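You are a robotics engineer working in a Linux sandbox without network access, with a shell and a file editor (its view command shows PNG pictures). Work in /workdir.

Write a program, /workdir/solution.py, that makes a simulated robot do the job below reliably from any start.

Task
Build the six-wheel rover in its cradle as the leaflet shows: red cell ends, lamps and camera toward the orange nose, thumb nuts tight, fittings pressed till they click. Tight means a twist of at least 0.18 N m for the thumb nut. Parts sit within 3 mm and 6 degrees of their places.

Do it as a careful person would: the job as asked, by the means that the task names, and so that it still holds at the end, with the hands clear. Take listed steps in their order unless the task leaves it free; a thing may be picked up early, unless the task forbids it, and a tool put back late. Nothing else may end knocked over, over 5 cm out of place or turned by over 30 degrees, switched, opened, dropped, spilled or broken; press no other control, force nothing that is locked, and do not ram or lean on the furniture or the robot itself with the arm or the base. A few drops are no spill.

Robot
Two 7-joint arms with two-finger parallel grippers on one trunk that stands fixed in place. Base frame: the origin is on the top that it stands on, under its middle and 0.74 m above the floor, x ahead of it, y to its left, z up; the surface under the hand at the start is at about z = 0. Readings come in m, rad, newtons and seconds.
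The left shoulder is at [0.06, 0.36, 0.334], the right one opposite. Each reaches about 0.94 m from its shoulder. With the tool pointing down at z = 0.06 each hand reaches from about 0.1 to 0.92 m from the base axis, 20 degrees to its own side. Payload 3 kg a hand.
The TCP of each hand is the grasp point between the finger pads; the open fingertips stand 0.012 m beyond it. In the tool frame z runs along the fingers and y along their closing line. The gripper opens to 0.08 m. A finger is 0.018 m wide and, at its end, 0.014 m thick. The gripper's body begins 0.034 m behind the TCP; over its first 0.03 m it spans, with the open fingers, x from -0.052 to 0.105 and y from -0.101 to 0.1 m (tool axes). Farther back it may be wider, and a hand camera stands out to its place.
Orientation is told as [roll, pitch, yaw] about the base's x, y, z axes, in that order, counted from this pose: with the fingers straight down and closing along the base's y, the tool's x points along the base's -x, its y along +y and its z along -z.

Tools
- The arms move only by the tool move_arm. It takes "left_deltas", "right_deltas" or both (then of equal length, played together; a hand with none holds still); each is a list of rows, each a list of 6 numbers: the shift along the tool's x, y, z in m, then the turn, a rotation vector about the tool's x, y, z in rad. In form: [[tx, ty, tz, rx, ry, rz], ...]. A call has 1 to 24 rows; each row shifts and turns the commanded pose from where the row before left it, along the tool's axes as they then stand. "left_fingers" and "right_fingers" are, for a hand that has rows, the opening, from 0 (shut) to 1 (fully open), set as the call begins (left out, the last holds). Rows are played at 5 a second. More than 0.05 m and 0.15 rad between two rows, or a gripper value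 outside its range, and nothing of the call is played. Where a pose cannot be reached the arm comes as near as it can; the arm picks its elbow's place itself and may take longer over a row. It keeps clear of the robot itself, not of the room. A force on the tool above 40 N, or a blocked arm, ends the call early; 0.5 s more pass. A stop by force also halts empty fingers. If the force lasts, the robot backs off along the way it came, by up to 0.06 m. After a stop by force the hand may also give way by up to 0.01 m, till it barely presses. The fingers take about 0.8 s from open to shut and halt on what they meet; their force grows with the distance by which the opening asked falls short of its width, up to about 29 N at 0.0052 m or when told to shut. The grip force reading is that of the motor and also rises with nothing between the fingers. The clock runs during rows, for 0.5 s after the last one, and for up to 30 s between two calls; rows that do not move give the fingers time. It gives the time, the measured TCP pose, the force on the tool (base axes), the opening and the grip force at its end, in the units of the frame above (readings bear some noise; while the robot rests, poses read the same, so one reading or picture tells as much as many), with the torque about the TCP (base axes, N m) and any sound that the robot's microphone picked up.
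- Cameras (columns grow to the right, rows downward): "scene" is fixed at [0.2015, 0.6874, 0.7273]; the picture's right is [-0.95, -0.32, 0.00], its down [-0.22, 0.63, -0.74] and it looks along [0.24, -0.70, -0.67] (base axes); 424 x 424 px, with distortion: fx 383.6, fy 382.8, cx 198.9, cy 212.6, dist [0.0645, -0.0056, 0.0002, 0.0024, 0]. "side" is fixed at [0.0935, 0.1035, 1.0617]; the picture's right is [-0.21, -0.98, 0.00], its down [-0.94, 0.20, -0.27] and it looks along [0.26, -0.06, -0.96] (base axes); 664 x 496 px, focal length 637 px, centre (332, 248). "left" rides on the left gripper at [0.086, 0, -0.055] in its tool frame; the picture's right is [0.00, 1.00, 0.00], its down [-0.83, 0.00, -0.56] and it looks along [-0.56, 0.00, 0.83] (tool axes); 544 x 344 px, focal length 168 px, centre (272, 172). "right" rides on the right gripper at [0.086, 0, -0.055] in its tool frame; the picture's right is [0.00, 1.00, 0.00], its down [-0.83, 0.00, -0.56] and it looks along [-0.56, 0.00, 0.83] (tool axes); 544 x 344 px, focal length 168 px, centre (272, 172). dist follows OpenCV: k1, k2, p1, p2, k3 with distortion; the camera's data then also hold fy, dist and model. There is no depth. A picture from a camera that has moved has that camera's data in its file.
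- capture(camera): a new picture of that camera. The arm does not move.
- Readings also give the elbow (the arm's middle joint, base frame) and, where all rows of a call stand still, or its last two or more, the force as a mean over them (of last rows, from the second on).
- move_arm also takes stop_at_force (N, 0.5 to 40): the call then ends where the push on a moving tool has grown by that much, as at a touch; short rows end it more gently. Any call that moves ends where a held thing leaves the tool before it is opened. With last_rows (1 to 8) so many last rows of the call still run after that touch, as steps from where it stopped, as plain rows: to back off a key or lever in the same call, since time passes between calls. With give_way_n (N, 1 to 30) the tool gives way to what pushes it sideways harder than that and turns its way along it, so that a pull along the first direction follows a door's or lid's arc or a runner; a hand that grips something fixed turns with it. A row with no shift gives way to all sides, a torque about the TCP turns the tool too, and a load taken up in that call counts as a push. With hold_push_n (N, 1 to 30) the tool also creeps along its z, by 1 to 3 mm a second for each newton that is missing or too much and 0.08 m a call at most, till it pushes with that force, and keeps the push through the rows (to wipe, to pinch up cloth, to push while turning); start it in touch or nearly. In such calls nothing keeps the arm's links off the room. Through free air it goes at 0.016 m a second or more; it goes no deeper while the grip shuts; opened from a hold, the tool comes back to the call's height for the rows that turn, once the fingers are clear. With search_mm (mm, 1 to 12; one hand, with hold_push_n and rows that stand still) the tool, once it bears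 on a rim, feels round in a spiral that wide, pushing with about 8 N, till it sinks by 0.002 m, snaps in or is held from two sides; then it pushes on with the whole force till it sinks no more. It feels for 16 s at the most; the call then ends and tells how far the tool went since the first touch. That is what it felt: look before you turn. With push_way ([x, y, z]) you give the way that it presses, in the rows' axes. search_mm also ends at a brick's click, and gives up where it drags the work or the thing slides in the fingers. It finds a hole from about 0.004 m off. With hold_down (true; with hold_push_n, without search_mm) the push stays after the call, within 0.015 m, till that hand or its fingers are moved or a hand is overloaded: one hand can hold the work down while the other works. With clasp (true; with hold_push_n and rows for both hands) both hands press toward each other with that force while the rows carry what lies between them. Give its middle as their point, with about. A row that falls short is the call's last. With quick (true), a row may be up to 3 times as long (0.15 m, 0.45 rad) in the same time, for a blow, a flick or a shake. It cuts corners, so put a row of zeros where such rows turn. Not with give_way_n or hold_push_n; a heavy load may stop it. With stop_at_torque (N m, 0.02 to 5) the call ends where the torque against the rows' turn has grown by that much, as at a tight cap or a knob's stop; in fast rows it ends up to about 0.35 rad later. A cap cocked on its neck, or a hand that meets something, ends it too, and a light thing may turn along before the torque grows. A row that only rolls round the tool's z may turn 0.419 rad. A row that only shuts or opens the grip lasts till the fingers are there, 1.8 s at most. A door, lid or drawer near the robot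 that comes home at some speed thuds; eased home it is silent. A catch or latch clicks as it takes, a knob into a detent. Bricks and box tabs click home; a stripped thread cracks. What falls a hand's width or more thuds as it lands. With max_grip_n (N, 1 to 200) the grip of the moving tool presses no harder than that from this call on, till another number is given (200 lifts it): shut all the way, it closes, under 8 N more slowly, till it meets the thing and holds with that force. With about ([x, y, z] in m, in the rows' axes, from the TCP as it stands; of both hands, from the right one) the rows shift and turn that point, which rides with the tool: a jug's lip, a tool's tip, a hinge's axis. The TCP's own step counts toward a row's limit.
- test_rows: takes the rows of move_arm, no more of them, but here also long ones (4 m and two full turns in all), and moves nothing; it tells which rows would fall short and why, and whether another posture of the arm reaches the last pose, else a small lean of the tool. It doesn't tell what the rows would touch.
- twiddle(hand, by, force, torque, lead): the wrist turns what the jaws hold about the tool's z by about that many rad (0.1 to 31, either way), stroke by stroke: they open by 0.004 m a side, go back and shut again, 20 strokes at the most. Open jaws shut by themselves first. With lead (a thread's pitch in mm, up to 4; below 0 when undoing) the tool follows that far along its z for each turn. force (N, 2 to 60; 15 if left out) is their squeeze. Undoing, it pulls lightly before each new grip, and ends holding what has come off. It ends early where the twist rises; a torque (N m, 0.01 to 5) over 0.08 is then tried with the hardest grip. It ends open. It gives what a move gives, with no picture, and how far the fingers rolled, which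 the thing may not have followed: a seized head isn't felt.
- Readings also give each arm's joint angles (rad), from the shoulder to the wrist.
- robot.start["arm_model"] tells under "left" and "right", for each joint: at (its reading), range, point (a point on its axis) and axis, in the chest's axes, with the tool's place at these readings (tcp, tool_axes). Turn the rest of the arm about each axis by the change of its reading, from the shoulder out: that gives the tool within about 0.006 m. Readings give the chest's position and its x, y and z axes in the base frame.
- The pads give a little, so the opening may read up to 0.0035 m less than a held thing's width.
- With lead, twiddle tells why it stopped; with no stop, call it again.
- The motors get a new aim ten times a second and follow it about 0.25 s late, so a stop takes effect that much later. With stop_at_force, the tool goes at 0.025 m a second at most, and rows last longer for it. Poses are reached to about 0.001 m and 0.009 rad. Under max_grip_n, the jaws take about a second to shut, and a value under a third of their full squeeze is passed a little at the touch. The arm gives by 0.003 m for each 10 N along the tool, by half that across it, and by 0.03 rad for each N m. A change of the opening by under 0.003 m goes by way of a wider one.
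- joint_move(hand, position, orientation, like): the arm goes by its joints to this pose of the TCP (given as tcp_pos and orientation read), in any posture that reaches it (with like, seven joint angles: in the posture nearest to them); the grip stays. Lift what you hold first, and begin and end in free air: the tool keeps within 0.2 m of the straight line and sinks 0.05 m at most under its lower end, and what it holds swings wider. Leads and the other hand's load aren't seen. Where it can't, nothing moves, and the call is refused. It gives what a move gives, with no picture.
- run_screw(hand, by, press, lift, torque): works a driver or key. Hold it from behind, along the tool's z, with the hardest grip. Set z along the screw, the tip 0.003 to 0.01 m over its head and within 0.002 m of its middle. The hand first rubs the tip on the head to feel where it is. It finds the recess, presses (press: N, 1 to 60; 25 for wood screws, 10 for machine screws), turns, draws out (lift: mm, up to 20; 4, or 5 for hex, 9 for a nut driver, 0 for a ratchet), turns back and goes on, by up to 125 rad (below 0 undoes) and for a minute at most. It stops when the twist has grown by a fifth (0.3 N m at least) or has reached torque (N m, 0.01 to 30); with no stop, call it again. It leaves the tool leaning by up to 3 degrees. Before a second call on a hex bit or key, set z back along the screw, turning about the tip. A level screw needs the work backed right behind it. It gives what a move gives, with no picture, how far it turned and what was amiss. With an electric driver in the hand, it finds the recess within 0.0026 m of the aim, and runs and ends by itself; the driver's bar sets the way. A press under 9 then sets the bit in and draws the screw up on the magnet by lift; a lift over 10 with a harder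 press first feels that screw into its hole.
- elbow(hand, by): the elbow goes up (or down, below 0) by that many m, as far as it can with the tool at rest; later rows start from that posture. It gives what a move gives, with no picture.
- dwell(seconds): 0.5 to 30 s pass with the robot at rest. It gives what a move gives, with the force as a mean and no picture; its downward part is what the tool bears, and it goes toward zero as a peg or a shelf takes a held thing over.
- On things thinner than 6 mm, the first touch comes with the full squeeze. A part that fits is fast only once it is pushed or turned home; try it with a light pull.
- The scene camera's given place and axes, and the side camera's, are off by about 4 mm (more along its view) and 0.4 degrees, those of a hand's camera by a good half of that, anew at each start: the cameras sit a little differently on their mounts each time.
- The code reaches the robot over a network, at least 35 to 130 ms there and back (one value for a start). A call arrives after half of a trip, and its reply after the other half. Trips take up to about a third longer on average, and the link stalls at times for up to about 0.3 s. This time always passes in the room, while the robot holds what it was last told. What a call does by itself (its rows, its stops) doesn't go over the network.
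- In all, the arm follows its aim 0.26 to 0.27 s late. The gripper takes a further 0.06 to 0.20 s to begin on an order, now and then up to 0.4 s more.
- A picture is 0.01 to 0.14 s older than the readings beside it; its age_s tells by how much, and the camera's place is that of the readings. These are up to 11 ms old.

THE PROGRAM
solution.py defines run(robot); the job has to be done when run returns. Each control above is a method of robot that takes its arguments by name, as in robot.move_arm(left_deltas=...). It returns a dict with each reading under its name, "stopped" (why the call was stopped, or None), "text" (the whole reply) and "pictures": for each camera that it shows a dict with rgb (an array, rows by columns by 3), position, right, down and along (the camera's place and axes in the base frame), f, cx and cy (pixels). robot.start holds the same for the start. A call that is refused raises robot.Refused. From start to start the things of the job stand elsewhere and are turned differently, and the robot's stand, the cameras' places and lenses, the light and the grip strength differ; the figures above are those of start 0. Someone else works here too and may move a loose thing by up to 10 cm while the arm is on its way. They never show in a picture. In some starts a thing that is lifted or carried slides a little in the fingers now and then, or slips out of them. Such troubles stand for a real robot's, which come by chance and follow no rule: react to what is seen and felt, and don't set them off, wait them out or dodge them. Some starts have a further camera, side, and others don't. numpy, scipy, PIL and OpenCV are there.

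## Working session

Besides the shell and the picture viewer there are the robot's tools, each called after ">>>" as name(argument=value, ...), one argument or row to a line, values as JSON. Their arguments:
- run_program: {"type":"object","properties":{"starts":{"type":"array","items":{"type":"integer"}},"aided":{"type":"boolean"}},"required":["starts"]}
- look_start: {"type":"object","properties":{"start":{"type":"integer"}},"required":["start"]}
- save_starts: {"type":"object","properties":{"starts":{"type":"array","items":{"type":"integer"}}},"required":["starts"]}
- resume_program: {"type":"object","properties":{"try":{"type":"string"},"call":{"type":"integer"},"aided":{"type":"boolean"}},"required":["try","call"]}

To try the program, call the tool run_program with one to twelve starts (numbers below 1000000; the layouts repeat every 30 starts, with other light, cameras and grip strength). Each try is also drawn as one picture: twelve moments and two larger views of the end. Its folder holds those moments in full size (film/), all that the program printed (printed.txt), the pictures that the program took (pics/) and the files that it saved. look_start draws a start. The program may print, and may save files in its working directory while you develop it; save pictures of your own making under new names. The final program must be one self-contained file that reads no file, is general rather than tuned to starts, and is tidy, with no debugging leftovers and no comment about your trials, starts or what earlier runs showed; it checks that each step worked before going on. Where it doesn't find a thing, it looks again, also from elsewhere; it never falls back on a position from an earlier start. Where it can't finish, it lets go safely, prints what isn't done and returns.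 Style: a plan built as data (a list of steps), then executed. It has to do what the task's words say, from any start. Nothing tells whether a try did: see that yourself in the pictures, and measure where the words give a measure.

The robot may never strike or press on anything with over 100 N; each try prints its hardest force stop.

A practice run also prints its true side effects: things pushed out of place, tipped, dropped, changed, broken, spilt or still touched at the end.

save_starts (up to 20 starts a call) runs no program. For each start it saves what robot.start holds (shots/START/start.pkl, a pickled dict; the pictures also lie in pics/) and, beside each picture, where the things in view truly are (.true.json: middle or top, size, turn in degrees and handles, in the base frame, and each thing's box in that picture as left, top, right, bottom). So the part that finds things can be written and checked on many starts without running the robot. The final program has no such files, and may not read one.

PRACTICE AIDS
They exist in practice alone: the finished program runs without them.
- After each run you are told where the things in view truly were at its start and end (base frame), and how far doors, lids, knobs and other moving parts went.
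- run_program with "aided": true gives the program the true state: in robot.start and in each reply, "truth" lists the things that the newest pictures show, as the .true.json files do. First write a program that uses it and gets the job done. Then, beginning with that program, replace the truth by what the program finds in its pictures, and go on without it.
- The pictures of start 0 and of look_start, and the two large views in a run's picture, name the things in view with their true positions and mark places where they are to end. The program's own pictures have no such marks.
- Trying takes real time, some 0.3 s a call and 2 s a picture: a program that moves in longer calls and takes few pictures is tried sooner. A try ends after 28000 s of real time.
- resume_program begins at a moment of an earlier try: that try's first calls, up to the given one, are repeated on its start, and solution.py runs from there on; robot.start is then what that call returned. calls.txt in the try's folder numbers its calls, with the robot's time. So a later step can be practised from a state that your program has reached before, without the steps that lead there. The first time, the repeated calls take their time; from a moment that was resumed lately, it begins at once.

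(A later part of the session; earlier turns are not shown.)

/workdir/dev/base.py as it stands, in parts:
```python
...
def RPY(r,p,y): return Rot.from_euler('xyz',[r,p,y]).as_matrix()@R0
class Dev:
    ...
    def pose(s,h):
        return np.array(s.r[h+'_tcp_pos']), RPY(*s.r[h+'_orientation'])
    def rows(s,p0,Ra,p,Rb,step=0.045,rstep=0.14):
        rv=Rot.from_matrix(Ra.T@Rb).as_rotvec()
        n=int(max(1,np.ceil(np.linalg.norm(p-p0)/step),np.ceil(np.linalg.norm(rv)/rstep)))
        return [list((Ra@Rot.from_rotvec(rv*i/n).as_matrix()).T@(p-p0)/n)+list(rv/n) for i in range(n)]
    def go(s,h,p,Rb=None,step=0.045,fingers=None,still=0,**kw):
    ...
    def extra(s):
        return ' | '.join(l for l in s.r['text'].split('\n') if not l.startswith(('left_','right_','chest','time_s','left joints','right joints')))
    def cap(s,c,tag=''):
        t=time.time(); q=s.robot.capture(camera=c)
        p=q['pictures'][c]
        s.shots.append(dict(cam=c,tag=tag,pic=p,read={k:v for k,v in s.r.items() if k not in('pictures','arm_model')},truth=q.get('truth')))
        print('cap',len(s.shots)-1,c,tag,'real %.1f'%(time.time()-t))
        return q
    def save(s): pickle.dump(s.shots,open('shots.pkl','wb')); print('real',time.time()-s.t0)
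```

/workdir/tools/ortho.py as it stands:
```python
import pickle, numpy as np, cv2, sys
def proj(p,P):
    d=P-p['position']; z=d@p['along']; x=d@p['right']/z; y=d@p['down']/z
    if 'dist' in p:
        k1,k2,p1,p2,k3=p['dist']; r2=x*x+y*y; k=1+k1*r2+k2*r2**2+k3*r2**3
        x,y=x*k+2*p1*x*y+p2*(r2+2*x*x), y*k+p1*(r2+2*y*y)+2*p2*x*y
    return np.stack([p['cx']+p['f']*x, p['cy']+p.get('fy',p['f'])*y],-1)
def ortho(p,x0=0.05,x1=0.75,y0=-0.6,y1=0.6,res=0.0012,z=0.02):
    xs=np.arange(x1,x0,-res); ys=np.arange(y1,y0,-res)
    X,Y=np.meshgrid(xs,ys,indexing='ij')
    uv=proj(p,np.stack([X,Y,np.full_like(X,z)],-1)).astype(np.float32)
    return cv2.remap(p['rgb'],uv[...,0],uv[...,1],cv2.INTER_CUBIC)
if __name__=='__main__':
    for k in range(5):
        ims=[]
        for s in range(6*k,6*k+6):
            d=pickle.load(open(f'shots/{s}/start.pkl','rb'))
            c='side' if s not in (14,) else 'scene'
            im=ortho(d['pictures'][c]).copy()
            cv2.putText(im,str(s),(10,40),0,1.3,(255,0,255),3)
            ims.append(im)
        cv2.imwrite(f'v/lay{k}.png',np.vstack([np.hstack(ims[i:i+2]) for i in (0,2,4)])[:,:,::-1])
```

```bash
cd /workdir; cat > tools/leaf.py <<'E'
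import pickle,numpy as np,cv2,sys
sys.path.insert(0,'tools')
from ortho import proj
S=pickle.load(open('runs/005_start0/shots.pkl','rb'))
# plane
o=np.array([0.575,0,0.0]); t=np.array([0.713,0,0.262]); L=np.linalg.norm(t-o); u=(t-o)/L
res=0.0002
def rect(p,y0,y1,v0,v1):
    V,Y=np.meshgrid(np.arange(v1,v0,-res),np.arange(y1,y0,-res),indexing='ij')
    P=o+V[...,None]*u+Y[...,None]*np.array([0,1.,0])
    uv=proj(p,P).astype(np.float32)
    return cv2.remap(p['rgb'],uv[...,0],uv[...,1],cv2.INTER_LANCZOS4)
top=np.hstack([rect(S[i]['pic'],y-0.052,y+0.052,0.09,0.27) for i,y in enumerate((0.155,0.052,-0.052,-0.155))])
bot=np.hstack([rect(S[4+i]['pic'],y-0.052,y+0.052,0.0,0.18) for i,y in enumerate((0.155,0.052,-0.052,-0.155))])
cv2.imwrite('v/leaf.png',np.vstack([top[:430],bot])[:,:,::-1])
E
python3 tools/leaf.py
```

```text
(no output)
```

View /workdir/v/leaf.png

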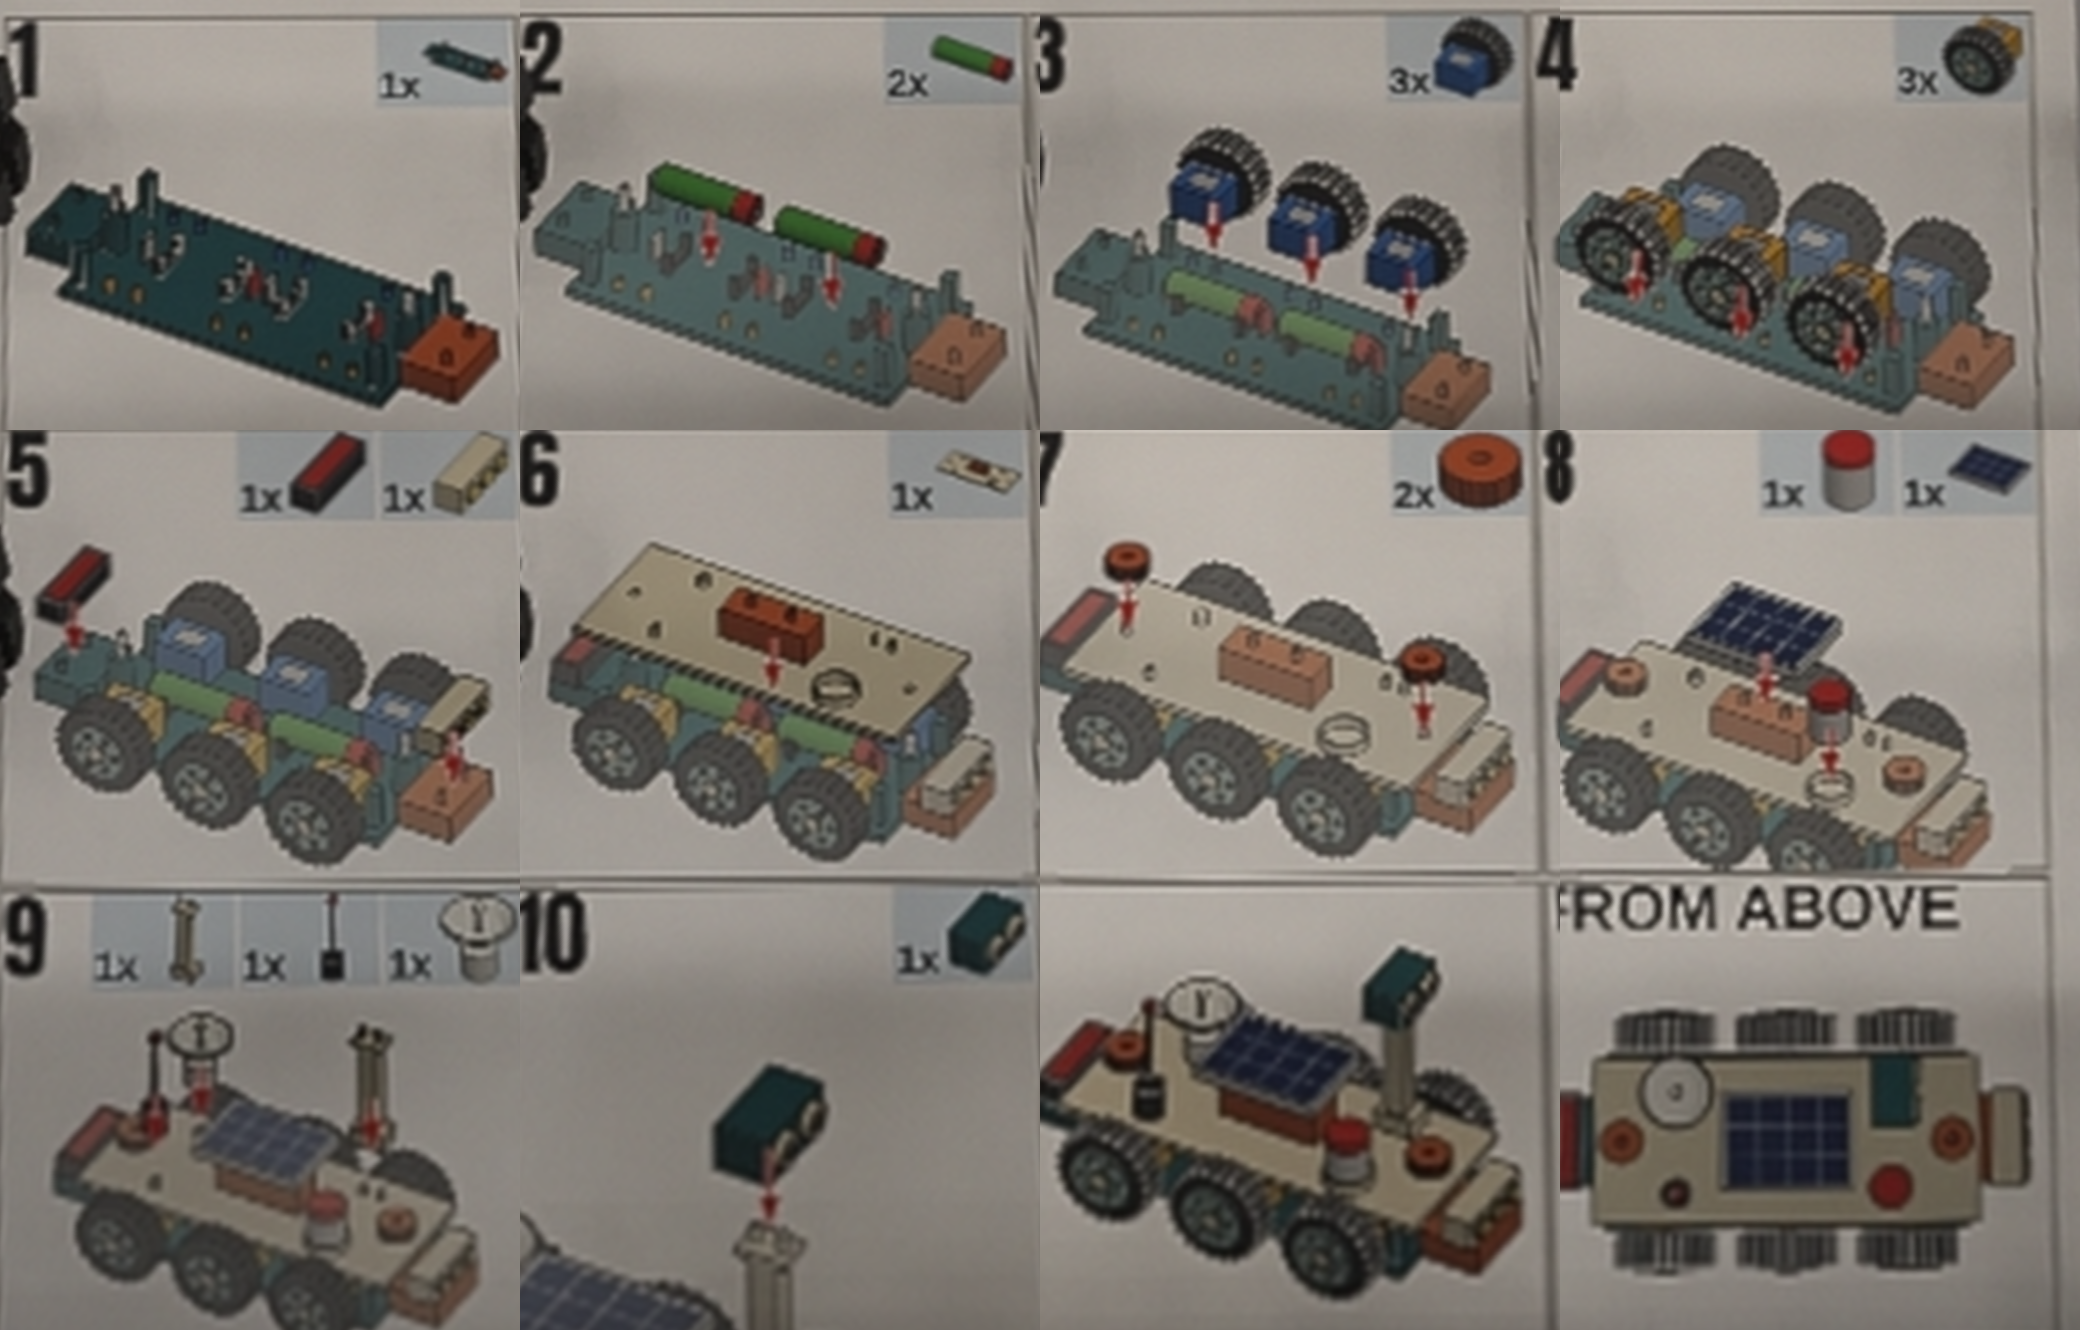

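```bash
cd /workdir; cat > tools/show.py <<'E'
import pickle,numpy as np,cv2,sys
# usage: show.py run out scale cols x0,y0,x1,y1 idx...
run,out,sc,cols,crop=sys.argv[1:6]; sc=float(sc); cols=int(cols)
import glob
S=pickle.load(open(glob.glob(f'/workdir/runs/{run}*/shots.pkl')[0],'rb'))
ims=[]
for i in sys.argv[6:]:
    im=S[int(i)]['pic']['rgb']
    if crop!='-':
        x0,y0,x1,y1=map(int,crop.split(',')); im=im[y0:y1,x0:x1]
    im=cv2.resize(im,None,fx=sc,fy=sc,interpolation=cv2.INTER_CUBIC if sc>1 else cv2.INTER_AREA)
    im=(255*(im/255.)**0.8).astype(np.uint8)
    cv2.putText(im,i,(4,18),0,0.6,(255,0,255),2); ims.append(im)
H=max(i.shape[0] for i in ims); W=max(i.shape[1] for i in ims)
ims=[np.pad(i,((0,H-i.shape[0]),(0,W-i.shape[1]),(0,0))) for i in ims]
while len(ims)%cols: ims.append(ims[0]*0)
cv2.imwrite(f'/workdir/v/{out}.png',np.vstack([np.hstack(ims[i:i+cols]) for i in range(0,len(ims),cols)])[:,:,::-1])
E
python3 tools/show.py 005 a 2.5 1 - 9 12
```

```text
(no output)
```

View /workdir/v/a.png

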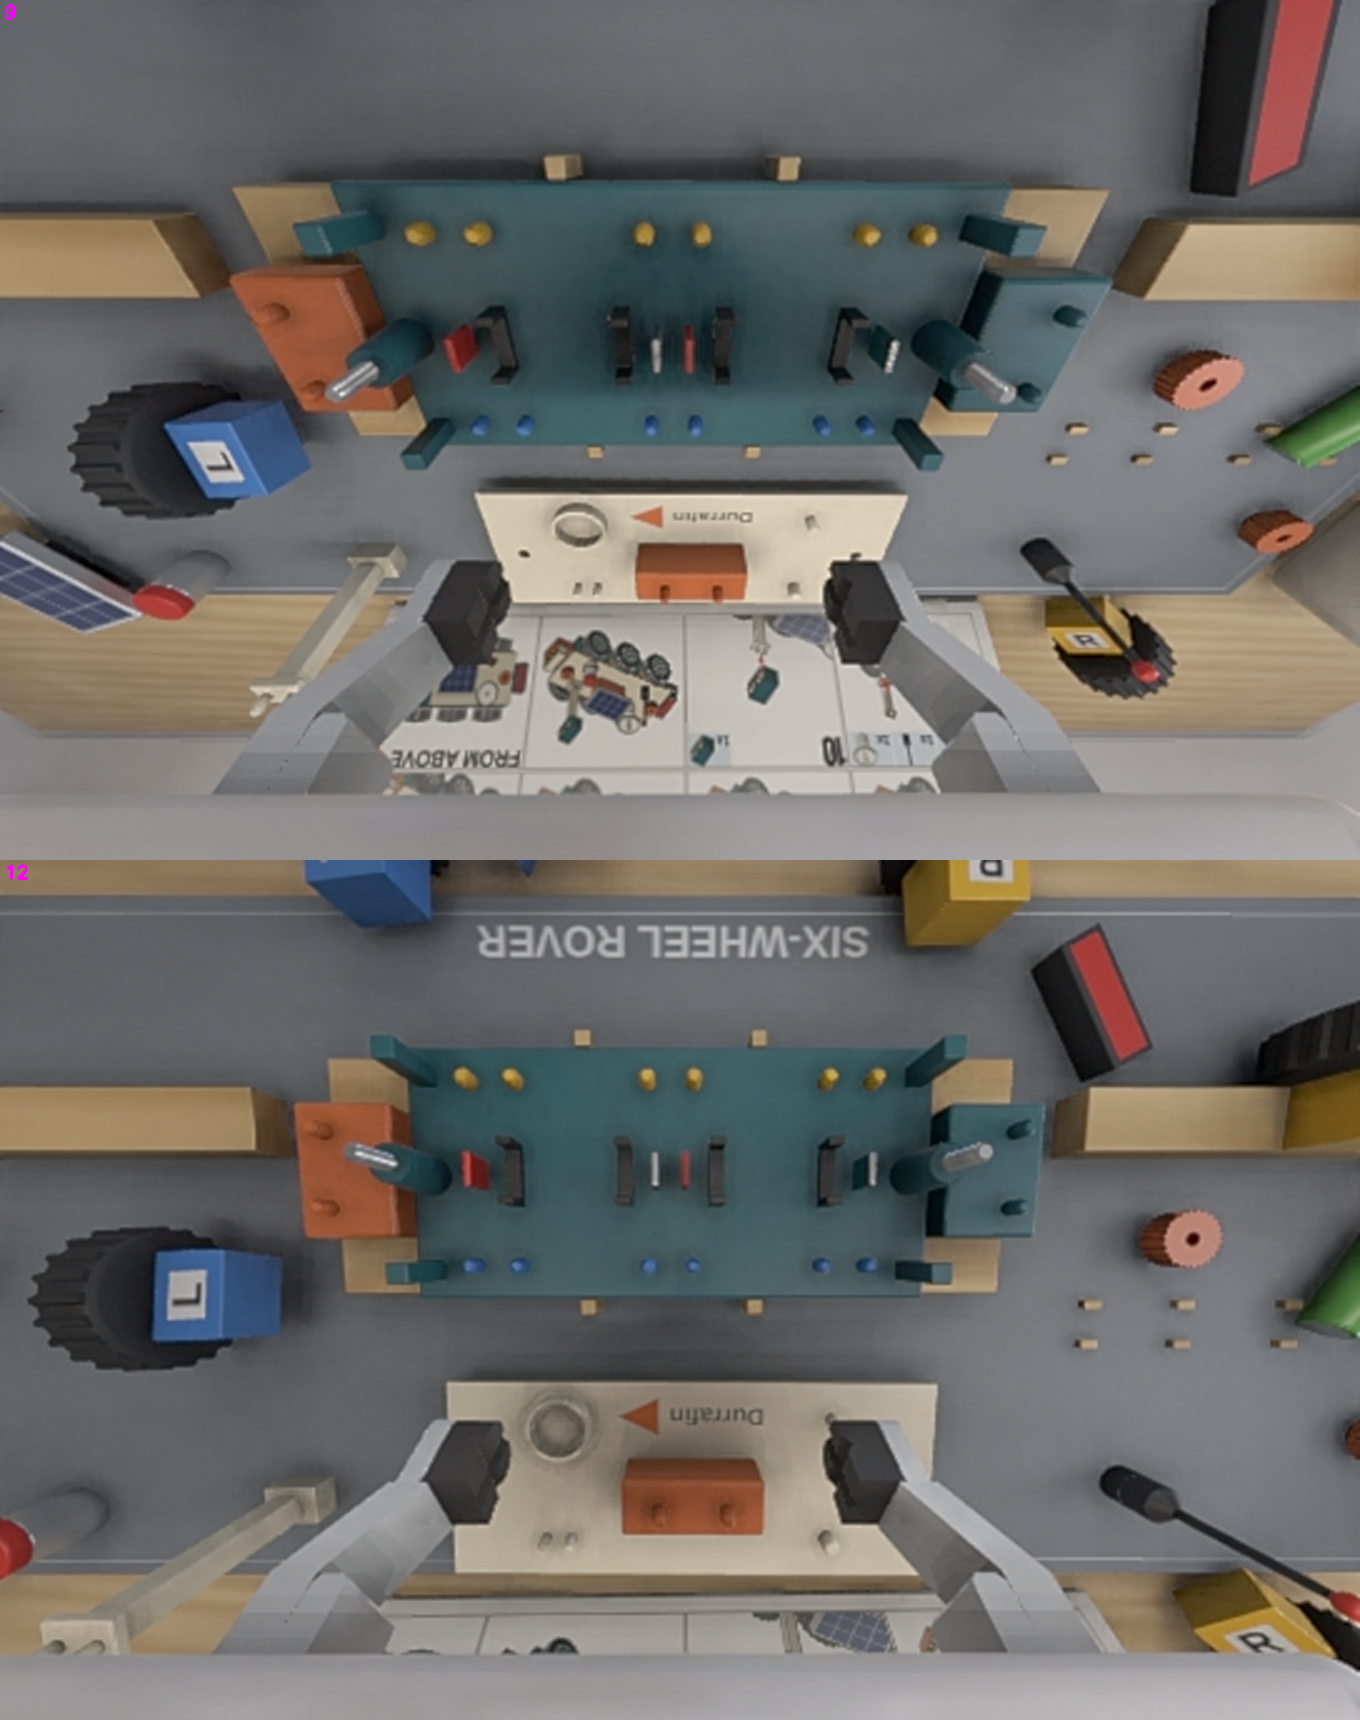

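```bash
cd /workdir; cat > solution.py <<'E'
import sys; sys.path.insert(0,'/workdir/dev')
from base import *
def run(robot):
    d=Dev(robot)
    try: main(d)
    finally: d.save()
def main(d):
    rb=d.robot
    def P(h,tag=''): print(tag,d.r[h+'_tcp_pos'],d.r[h+'_orientation'],d.r['time_s'],d.r[h+'_opening'],d.r['stopped'])
    h='right'
    P(h,'start')
    for k in range(3):
        d.r=rb.move_arm(right_deltas=[[0.04,0,0.01,0,0,0]]*2); P(h,'fwd')
        d.r=rb.move_arm(right_deltas=[[0]*6]); P(h,'still')
        d.r=rb.move_arm(right_deltas=[[-0.04,0,-0.01,0,0,0]]*2); P(h,'back')
        d.r=rb.dwell(seconds=0.5); P(h,'dwell')
    for k in range(5):
        d.r=rb.move_arm(right_deltas=[[0.0003,0.0003,0,0,0,0]]); P(h,'tiny')
    t=time.time(); d.r=rb.move_arm(right_deltas=[[0.1,0,0.0,0,0,0.4]]*2,quick=True); P(h,'quick'); print(time.time()-t)
    d.r=rb.move_arm(right_deltas=[[0]*6]); P(h,'still')
    t=time.time(); d.r=rb.joint_move(hand=h,position=[0.42,-0.2,0.3],orientation=[0,0,0]); P(h,'joint'); print(time.time()-t,d.extra())
    d.r=rb.move_arm(right_deltas=[[0]*6]); P(h,'still')
    # look at the left hand
    d.go('left',[0.40,0.08,0.25],RPY(0,0,0))
    d.r=rb.joint_move(hand=h,position=[0.40,-0.15,0.24],orientation=[0,-0.95,1.57]); P(h,'joint'); d.cap(h,'hand side')
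    d.go('left',[0.40,0.08,0.25],RPY(0,0,-0.78)); d.cap(h,'hand')
    d.go('left',[0.40,0.08,0.25],RPY(0,0,-1.57)); d.cap(h,'hand back')
    d.go('left',[0.40,0.08,0.25],RPY(0,0,0),fingers=0.3)
    d.go('left',[0.40,0.08,0.25],RPY(0,0,1.57)); d.cap(h,'hand front')
    d.go('left',[0.40,0.08,0.25],RPY(0,0,0)); d.cap(h,'hand side'); d.cap('left','fingers')
    d.go('left',[0.40,0.06,0.25],RPY(0,0.78,1.57),fingers=0.4);d.cap(h,'hand tilt')
    d.r=rb.joint_move(hand=h,position=[0.40,-0.1,0.25],orientation=[0,-0.78,1.57]); P(h,'joint'); d.cap(h,'hand side')
    for k in range(1,9):
        x=rb.test_rows(right_deltas=d.rows(*d.pose(h),np.array([0.4,-0.1+0.02*k,0.25]),d.pose(h)[1],step=1)); print(k,x['text'])
    d.cap('side'); d.cap('scene')
E
```

```text
(no output)
```

>>> run_program(
  starts=[0],
)

```text
start 0: the program ran to its end; ended at 44 s after 48 calls; force stops 0; side effects: none; picture: runs/006_start0/film.png
truly, at the start (base frame, m): rover deck middle [0.487, 0.009, 0.036], turned -90.0 degrees; sample canister middle [0.509, -0.293, 0.027], turned 164.0 degrees; green cell middle [0.388, 0.318, 0.019], turned 149.0 degrees; green cell middle [0.17, 0.27, 0.009], turned 127.0 degrees; yellow wheel unit middle [0.566, 0.287, 0.026], turned 148.0 degrees; yellow wheel unit middle [0.313, 0.275, 0.039], turned -90.0 degrees; yellow wheel unit middle [0.226, 0.115, 0.029], turned -84.0 degrees; blue wheel unit middle [0.192, -0.062, 0.026], turned -9.0 degrees; blue wheel unit middle [0.399, -0.195, 0.039], turned -178.0 degrees; blue wheel unit middle [0.218, -0.118, 0.029], turned 89.0 degrees; headlamp bar middle [0.244, -0.345, 0.019], turned 39.0 degrees; rear bumper middle [0.276, 0.18, 0.018], turned -60.0 degrees; thumb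 nut middle [0.471, 0.34, 0.017], turned -23.0 degrees; thumb nut middle [0.375, 0.229, 0.017], turned -10.0 degrees; camera mast middle [0.5, -0.18, 0.055], turned -90.0 degrees; rover camera middle [0.378, -0.336, 0.021], turned 92.0 degrees
truly, at the end (base frame, m): rover deck middle [0.487, 0.009, 0.036], turned -90.0 degrees; sample canister middle [0.509, -0.293, 0.027], turned 164.0 degrees; green cell middle [0.388, 0.318, 0.019], turned 149.0 degrees; green cell middle [0.17, 0.27, 0.009], turned 127.0 degrees; yellow wheel unit middle [0.566, 0.287, 0.026], turned 148.0 degrees; yellow wheel unit middle [0.313, 0.275, 0.039], turned -90.0 degrees; yellow wheel unit middle [0.226, 0.115, 0.029], turned -84.0 degrees; blue wheel unit middle [0.192, -0.062, 0.026], turned -9.0 degrees; blue wheel unit middle [0.399, -0.195, 0.039], turned -178.0 degrees; blue wheel unit middle [0.218, -0.118, 0.029], turned 89.0 degrees; headlamp bar middle [0.244, -0.345, 0.019], turned 39.0 degrees; rear bumper middle [0.276, 0.18, 0.018], turned -60.0 degrees; thumb nut middle [0.471, 0.34, 0.017], turned -23.0 degrees; thumb nut middle [0.375, 0.229, 0.017], turned -10.0 degrees; camera mast middle [0.5, -0.18, 0.055], turned -90.0 degrees; rover camera middle [0.378, -0.336, 0.021], turned 92.0 degrees
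3, 0.3396] [0.0, 0.0, 0.0] 1.8 0.0798 None
back [0.517, -0.1487, 0.3604] [0.0, 0.003, 0.0] 2.7 0.0798 None
dwell [0.5162, -0.1489, 0.3596] [0.0, 0.0, 0.0] 3.8 0.0798 None
fwd [0.4367, -0.1504, 0.3389] [0.002, -0.003, 0.0] 4.7 0.0798 None
still [0.4372, -0.1503, 0.339] [0.0, 0.0, 0.0] 5.5 0.0798 None
back [0.518, -0.15, 0.359] [0.0, 0.004, 0.0] 6.5 0.0798 None
dwell [0.5179, -0.15, 0.3589] [0.0, 0.0, 0.0] 7.5 0.0798 None
fwd [0.4376, -0.1505, 0.3387] [0.0, -0.003, 0.0] 8.5 0.0798 None
still [0.438, -0.1506, 0.3387] [0.0, 0.0, 0.0] 9.3 0.0798 None
back [0.5165, -0.1502, 0.359] [0.0, 0.002, 0.0] 10.4 0.0798 None
dwell [0.5162, -0.1498, 0.3586] [0.0, 0.0, 0.0] 11.4 0.0798 None
tiny [0.5162, -0.1498, 0.3587] [0.0, 0.0, 0.0] 12.2 0.0798 None
tiny [0.516, -0.1491, 0.3595] [0.0, 0.0, 0.0] 13.0 0.0798 None
tiny [0.516, -0.1491, 0.3594] [0.0, 0.0, 0.0] 13.7 0.0798 None
tiny [0.5147, -0.1486, 0.3593] [0.0, 0.0, 0.0] 14.5 0.0798 None
tiny [0.5148, -0.1486, 0.3593] [0.0, 0.0, 0.0] 15.3 0.0798 None
quick [0.3244, -0.1064, 0.3603] [0.0, 0.0, -0.798] 17.1 0.0798 None
1.7140653133392334
still [0.3239, -0.108, 0.3592] [0.0, 0.0, -0.798] 18.6 0.0798 None
joint [0.4201, -0.2002, 0.3] [0.0, -0.002, 0.0] 20.7 0.0798 None
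2.0480029582977295 
still [0.4201, -0.2002, 0.2998] [0.0, -0.002, 0.0] 21.5 0.0798 None
go left [0.4  0.08 0.25] err [-0.4  0.5 -0.6] [0. 0. 0.] t 23.8 real 2.3  
joint [0.3997, -0.1495, 0.2402] [-0.007, -0.951, 1.574] 26.5 0.0798 None
cap 0 right hand side real 1.6
go left [0.4  0.08 0.25] err [ 0.1 -1.  -0.4] [ 0.   0.  -0.1] t 28.3 real 1.9  
cap 1 right hand real 0.8
go left [0.4  0.08 0.25] err [ 0.1 -0.1  0. ] [0.1 0.1 0.1] t 30.1 real 1.7  
cap 2 right hand back real 1.2
go left [0.4  0.08 0.25] err [ 0.6  0.2 -0.5] [0.  0.  0.5] t 33.2 real 2.9  
go left [0.4  0.08 0.25] err [-0.1  0.4 -0.4] [-0.1  0.  -0.5] t 36.1 real 2.9  
cap 3 right hand front real 1.2
go left [0.4  0.08 0.25] err [0.2 0.9 0.2] [ 0.1 -0.  -0.2] t 39.2 real 3.0  
cap 4 right hand side real 0.8
cap 5 left fingers real 0.6
go left [0.4  0.06 0.25] err [-0.6 -0.9 -0.9] [-0.1 -0.1  0.4] t 42.4 real 3.2  
cap 6 right hand tilt real 1.2
joint [0.4002, -0.0999, 0.25] [0.0, -0.773, 1.571] 43.6 0.0798 None
cap 7 right hand side real 0.9
1 every row is in reach
2 every row is in reach
3 every row is in reach
4 every row is in reach
5 every row is in reach
6 every row is in reach
7 every row is in reach
8 every row is in reach
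cap 8 side  real 0.9
cap 9 scene  real 0.7
real 56.079073667526245
```

```bash
cd /workdir; python3 tools/show.py 006 a 1.6 2 70,0,474,300 0 1 2 3 6 7
```

```text
(no output)
```

View /workdir/v/a.png

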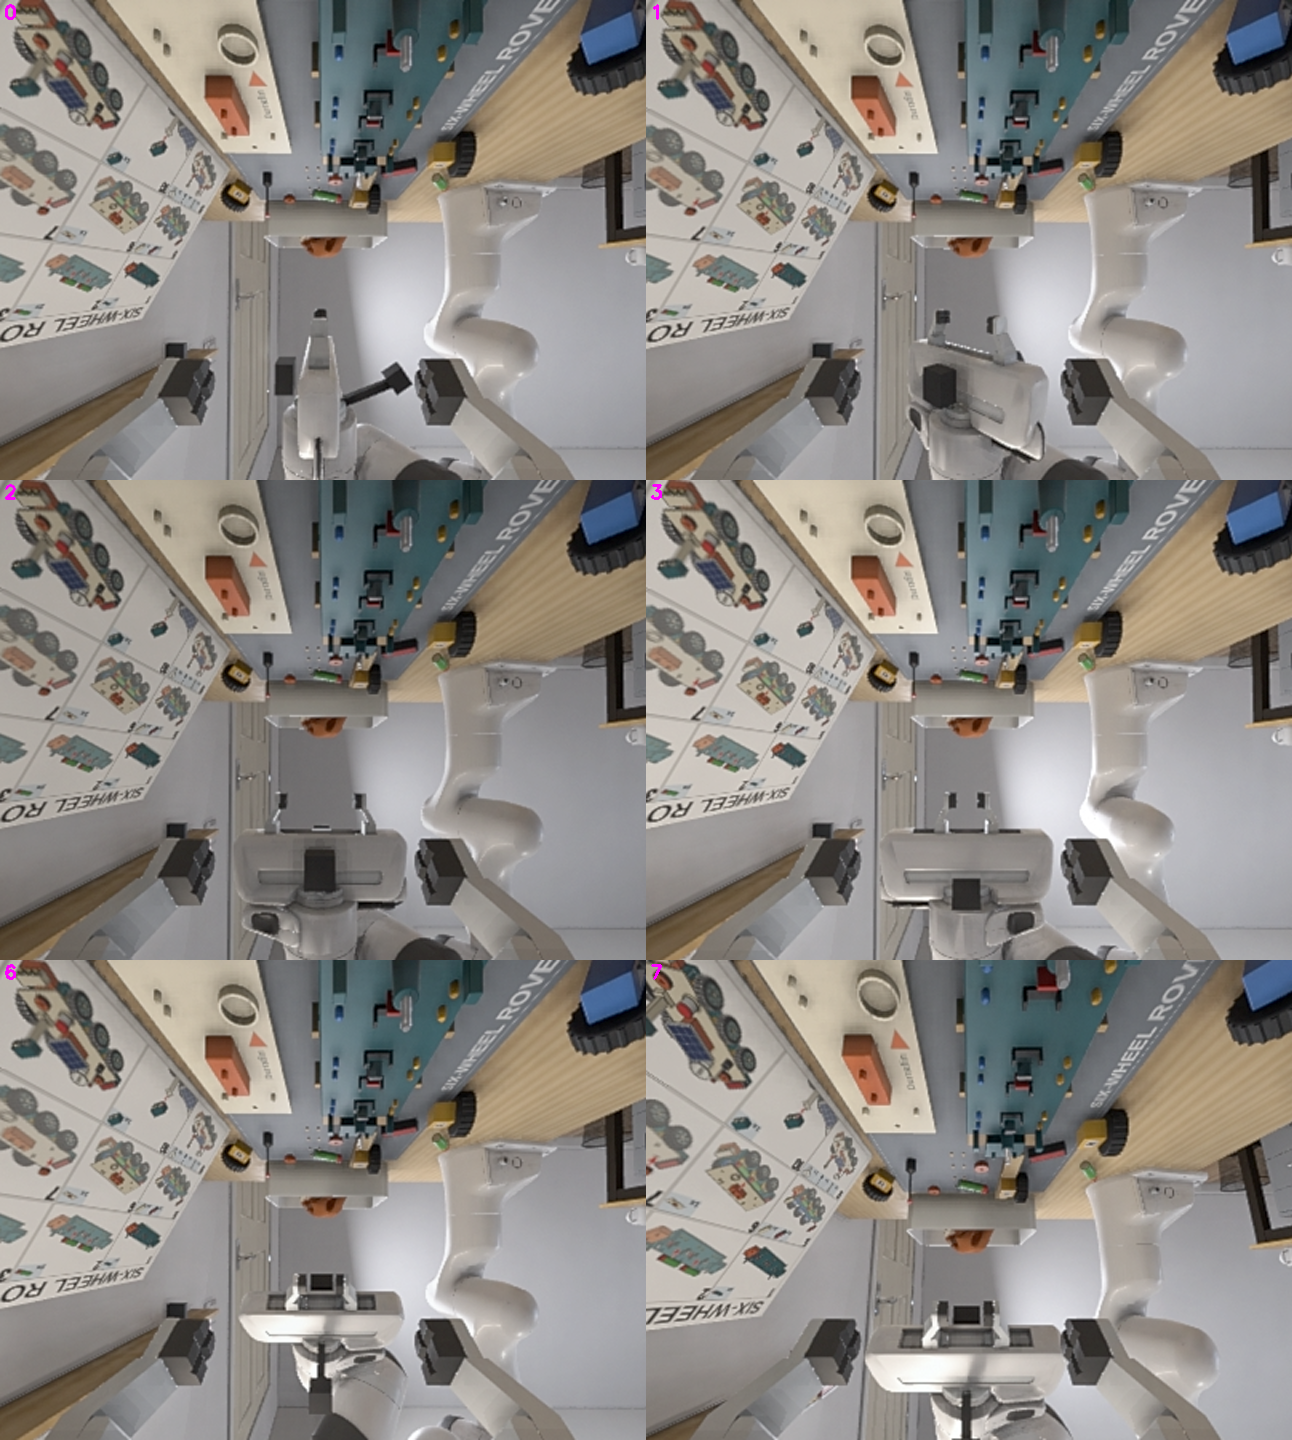

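```bash
cd /workdir; ls runs/006_start0/film; python3 -c "
import cv2,glob
f=sorted(glob.glob('runs/006_start0/film/*'))
im=cv2.imread('runs/006_start0/film.png'); print(im.shape, cv2.imread(f[-1]).shape)
cv2.imwrite('v/a.png',cv2.resize(im,None,fx=0.7,fy=0.7,interpolation=cv2.INTER_AREA))"
```

```text
00_0s.png
01_6s.png
02_11s.png
03_11s.png
04_17s.png
05_24s.png
06_30s.png
07_36s.png
08_42s.png
09_42s.png
10_44s.png
11_44s.png
(1000, 1280, 3) (400, 640, 3)
```

View /workdir/v/a.png

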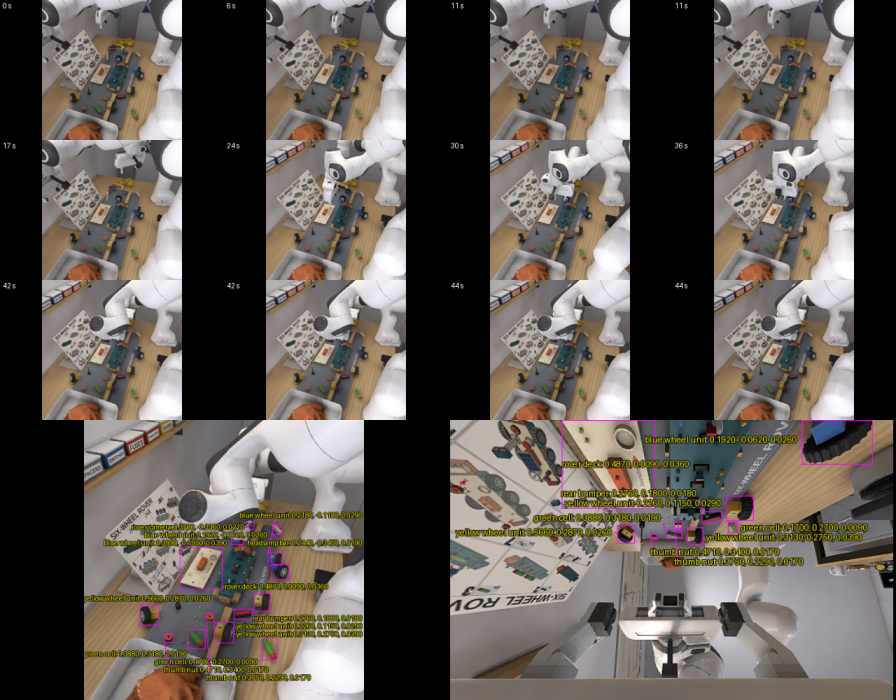

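```bash
cd /workdir; cat > dev/kin.py <<'E'
import numpy as np
from scipy.spatial.transform import Rotation as Rot
def rot(v): return Rot.from_rotvec(v).as_matrix()
class Arm:
    def __init__(s, model, chest):
        s.at=np.array(model['at']); s.lo,s.hi=np.array(model['range']).T
        s.point=np.array(model['point'])+chest
        s.axis=np.array(model['axis'],float); s.axis/=np.linalg.norm(s.axis,axis=1)[:,None]
        s.tcp=np.array(model['tcp'])+chest
        s.R=Rot.from_matrix(np.array(model['tool_axes']).T).as_matrix()
        s.K=np.array([np.cross(np.eye(3),a) for a in s.axis]); s.K2=s.K@s.K
        s.rest=np.array([0,-0.2,0,2.1,0,1.2,0.0])
    def fk(s,q):
        d=q-s.at; n=len(q)
        R=np.tile(np.eye(3),(n,1,1)); t=np.zeros((n,3)); P=[];A=[]
        for j in range(7):
            p=R@s.point[j]+t; P.append(p); A.append(R@s.axis[j])
            R=R@(np.eye(3)+np.sin(d[:,j])[:,None,None]*s.K[j]+(1-np.cos(d[:,j]))[:,None,None]*s.K2[j])
            t=p-R@s.point[j]
        return np.stack(P,1),np.stack(A,1),R@s.R,R@s.tcp+t
    def ik(s,R,p,q,iters=40,margin=0.06):
        q=np.array(np.broadcast_to(q,(len(p),7)))
        for it in range(iters):
            P,A,Rq,pq=s.fk(q)
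            e=np.c_[p-pq,0.3*Rot.from_matrix(R@Rq.transpose(0,2,1)).as_rotvec()]
            J=np.concatenate([np.cross(A,pq[:,None]-P),0.3*A],2).transpose(0,2,1)
            room=np.minimum(q-s.lo,s.hi-q)-margin
            w=np.clip(room/0.15,0.02,1)
            pull=(-0.15*q*np.array([0,0,1,0,0.3,0,0])+0.1*np.sign((s.lo+s.hi)/2-q)*np.clip(1-room/0.3,0,1))*(it<iters-8)
            Jw=J*w[:,None]
            dq=pull+(Jw.transpose(0,2,1)@np.linalg.solve(Jw@J.transpose(0,2,1)+2e-4*np.eye(6),(e-(J@pull[...,None])[...,0])[...,None]))[...,0]
            dq*=np.minimum(1,0.4/np.maximum(np.abs(dq).max(1),1e-9))[:,None]
            q=np.clip(q+dq,s.lo+margin,s.hi-margin)
        return q,np.linalg.norm(e,axis=1)<1e-3
    def solve(s,R,p):
        base=np.arctan2(p[:,1]-s.point[0,1],p[:,0]-s.point[0,0])
        yaw=np.arctan2(-R[:,0,1],R[:,1,1])
        sg=s.axis[0,2]
        seed=np.tile(s.rest,(len(p),1)); seed[:,0]=sg*base
        mid=(s.lo[6]+s.hi[6])/2
        q7=sg*(base-yaw); seed[:,6]=(q7-mid+np.pi)%(2*np.pi)-np.pi+mid
        return s.ik(R,p,np.clip(seed,s.lo+0.2,s.hi-0.2))
E
cat > tools/t1.py <<'E'
import sys; sys.path.insert(0,'dev')
from kin import *; from base import *
d=pickle.load(open('shots/0/start.pkl','rb'))
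for h in ('left','right'):
    a=Arm(d['arm_model'][h],np.array([0,0,0.334]))
    print(a.fk(np.array([[-0.103, -0.469, -0.113, 2.498, -0.056, 1.11, -0.18]]))[3])
    for yaw in (-3,-2,-1,0,1,2,3):
        r=np.arange(0.08,0.5,0.01); p=np.c_[0.06+r,0*r+a.point[0,1],0*r+0.02]
        out=[]
        for tilt in (-0.4,0,0.4,0.7):
            R=rot([0,tilt,0])@RPY(0,0,yaw)
            t=time.time(); q,ok=a.solve(np.tile(R,(len(r),1,1)),p); out.append((r[ok].min().round(2) if ok.any() else None,int(ok.sum())))
        print(h,yaw,out,q[ok][0].round(2) if ok.any() else '',round(time.time()-t,3))
E
python3 tools/t1.py
```

```text
[[0.45018746 0.44978806 0.34932029]]
left -3 [(np.float64(0.43), 7), (np.float64(0.18), 25), (np.float64(0.22), 28), (np.float64(0.15), 35)] [-0.    0.23  0.    2.96 -0.    0.65 -3.  ] 0.015
left -2 [(np.float64(0.43), 7), (np.float64(0.18), 28), (np.float64(0.22), 28), (np.float64(0.15), 35)] [-0.    0.23  0.    2.96 -0.    0.65 -2.  ] 0.015
left -1 [(np.float64(0.43), 7), (np.float64(0.17), 30), (np.float64(0.22), 28), (np.float64(0.15), 35)] [ 0.01  0.23 -0.    2.96  0.    0.65 -1.  ] 0.015
left 0 [(np.float64(0.43), 7), (np.float64(0.17), 30), (np.float64(0.22), 28), (np.float64(0.15), 35)] [ 0.    0.23 -0.    2.96  0.    0.65 -0.  ] 0.014
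left 1 [(np.float64(0.43), 7), (np.float64(0.24), 26), (np.float64(0.22), 28), (np.float64(0.15), 35)] [-0.    0.23  0.    2.96 -0.    0.65  1.  ] 0.015
left 2 [(np.float64(0.43), 7), (np.float64(0.17), 33), (np.float64(0.17), 33), (np.float64(0.1), 40)] [ 1.89  1.12 -1.07  2.97  1.38  1.45  1.13] 0.014
left 3 [(np.float64(0.43), 7), (np.float64(0.18), 24), (np.float64(0.22), 28), (np.float64(0.15), 35)] [ 0.    0.23 -0.    2.96  0.    0.65 -3.28] 0.014
[[ 0.45016733 -0.44988279  0.34923669]]
right -3 [(np.float64(0.43), 7), (np.float64(0.16), 31), (np.float64(0.22), 28), (np.float64(0.15), 35)] [ 0.    0.23 -0.    2.96  0.    0.65 -3.28] 0.015
right -2 [(np.float64(0.43), 7), (np.float64(0.18), 32), (np.float64(0.17), 33), (np.float64(0.1), 40)] [ 1.89  1.12 -1.07  2.97  1.38  1.45  1.13] 0.015
right -1 [(np.float64(0.43), 7), (np.float64(0.24), 26), (np.float64(0.22), 28), (np.float64(0.15), 35)] [-0.    0.23  0.    2.96 -0.    0.65  1.  ] 0.016
right 0 [(np.float64(0.43), 7), (np.float64(0.18), 30), (np.float64(0.22), 28), (np.float64(0.15), 35)] [0.   0.23 0.   2.96 0.   0.65 0.  ] 0.016
right 1 [(np.float64(0.43), 7), (np.float64(0.18), 30), (np.float64(0.22), 28), (np.float64(0.15), 35)] [ 0.01  0.23 -0.    2.96  0.    0.65 -1.  ] 0.015
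right 2 [(np.float64(0.43), 7), (np.float64(0.16), 31), (np.float64(0.22), 28), (np.float64(0.15), 35)] [-0.    0.23  0.    2.96 -0.    0.65 -2.  ] 0.014
right 3 [(np.float64(0.43), 7), (np.float64(0.16), 32), (np.float64(0.22), 28), (np.float64(0.15), 35)] [-0.    0.23  0.    2.96 -0.    0.65 -3.  ] 0.014
```

```bash
cd /workdir; cat > solution.py <<'E'
import sys; sys.path.insert(0,'/workdir/dev')
from base import *
from kin import *
def run(robot):
    d=Dev(robot)
    try: main(d)
    finally: d.save()
def main(d):
    rb=d.robot
    arms={h:Arm(rb.start['arm_model'][h],np.array([0,0,0.334])) for h in('left','right')}
    def jm(h,p,rpy,tag=None):
        q,ok=arms[h].solve(RPY(*rpy)[None],np.array([p],float))
        if not ok[0]: print('no ik',h,p,rpy); return
        t=time.time()
        try: d.r=rb.joint_move(hand=h,position=list(map(float,p)),orientation=list(map(float,rpy)),like=q[0].tolist())
        except rb.Refused as e: print('refused',p,e); return
        print(h,np.round(p,3),np.round((np.array(d.r[h+'_tcp_pos'])-p)*1000,1),np.round(np.array(d.r[h+'_joint angles'])-q[0],2),d.r['time_s'],'%.1f'%(time.time()-t),d.r['stopped'] or '')
        if tag: d.cap(h,tag)
    jm('left',[0.35,0.55,0.35],[0,0,0])
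    h='right'; z=0.125
    jm(h,[0.45,-0.4,0.25],[0,0.5,0],'high')
    for x,ys in ((0.58,np.arange(-0.48,0.01,0.08)),(0.47,np.arange(0,-0.49,-0.08)),(0.37,np.arange(-0.4,0.01,0.08)),(0.28,np.arange(0,-0.17,-0.08))):
        for y in ys: jm(h,[x,y,z],[0,0.5,0],'sweep')
    for yaw in (-1.57,-0.7,0.7,1.57):
        for y in (0.05,-0.08): jm(h,[0.38,y,0.13],[0,0.2,yaw],'chassis')
    jm(h,[0.5,0,0.25],[0,0,-1.57],'far'); jm(h,[0.42,0,0.25],[0,-0.5,-2.6],'back'); jm(h,[0.42,0,0.35],[0,-0.9,-2.6],'back')
    jm(h,[0.45,-0.2,0.3],[0,0,-1.57],'far')
    jm(h,[0.35,-0.5,0.35],[0,0,0],'far'); jm(h,[0.4,-0.5,0.4],[0,-1.0,0],'wall')
    h='left'
    jm(h,[0.45,0.4,0.3],[0,0.5,0],'high'); jm(h,[0.45,0.3,0.25],[0,0,1.57],'bin'); jm(h,[0.55,0.4,0.25],[0,0.3,0.5],'bin'); jm(h,[0.45,0.28,0.25],[0,0.5,0],'high')
    for x,ys in ((0.58,np.arange(0.28,0.0,-0.08)),(0.47,np.arange(0.04,0.29,0.08)),(0.37,np.arange(0.28,0,-0.08)),(0.28,np.arange(0.04,0.15,0.08))):
        for y in ys: jm(h,[x,y,z],[0,0.5,0],'sweep')
    for yaw in (-1.57,1.57):
        for y in (0.1,0.0): jm(h,[0.38,y,0.13],[0,0.2,yaw],'chassis')
    jm(h,[0.4,0.2,0.3],[0,0,0],'high')
E
(while true; do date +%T; top -bn1 | sed -n '3p;8,10p'; sleep 20; done > /tmp/top.log 2>&1 &) 
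```

```text
(no output)
```

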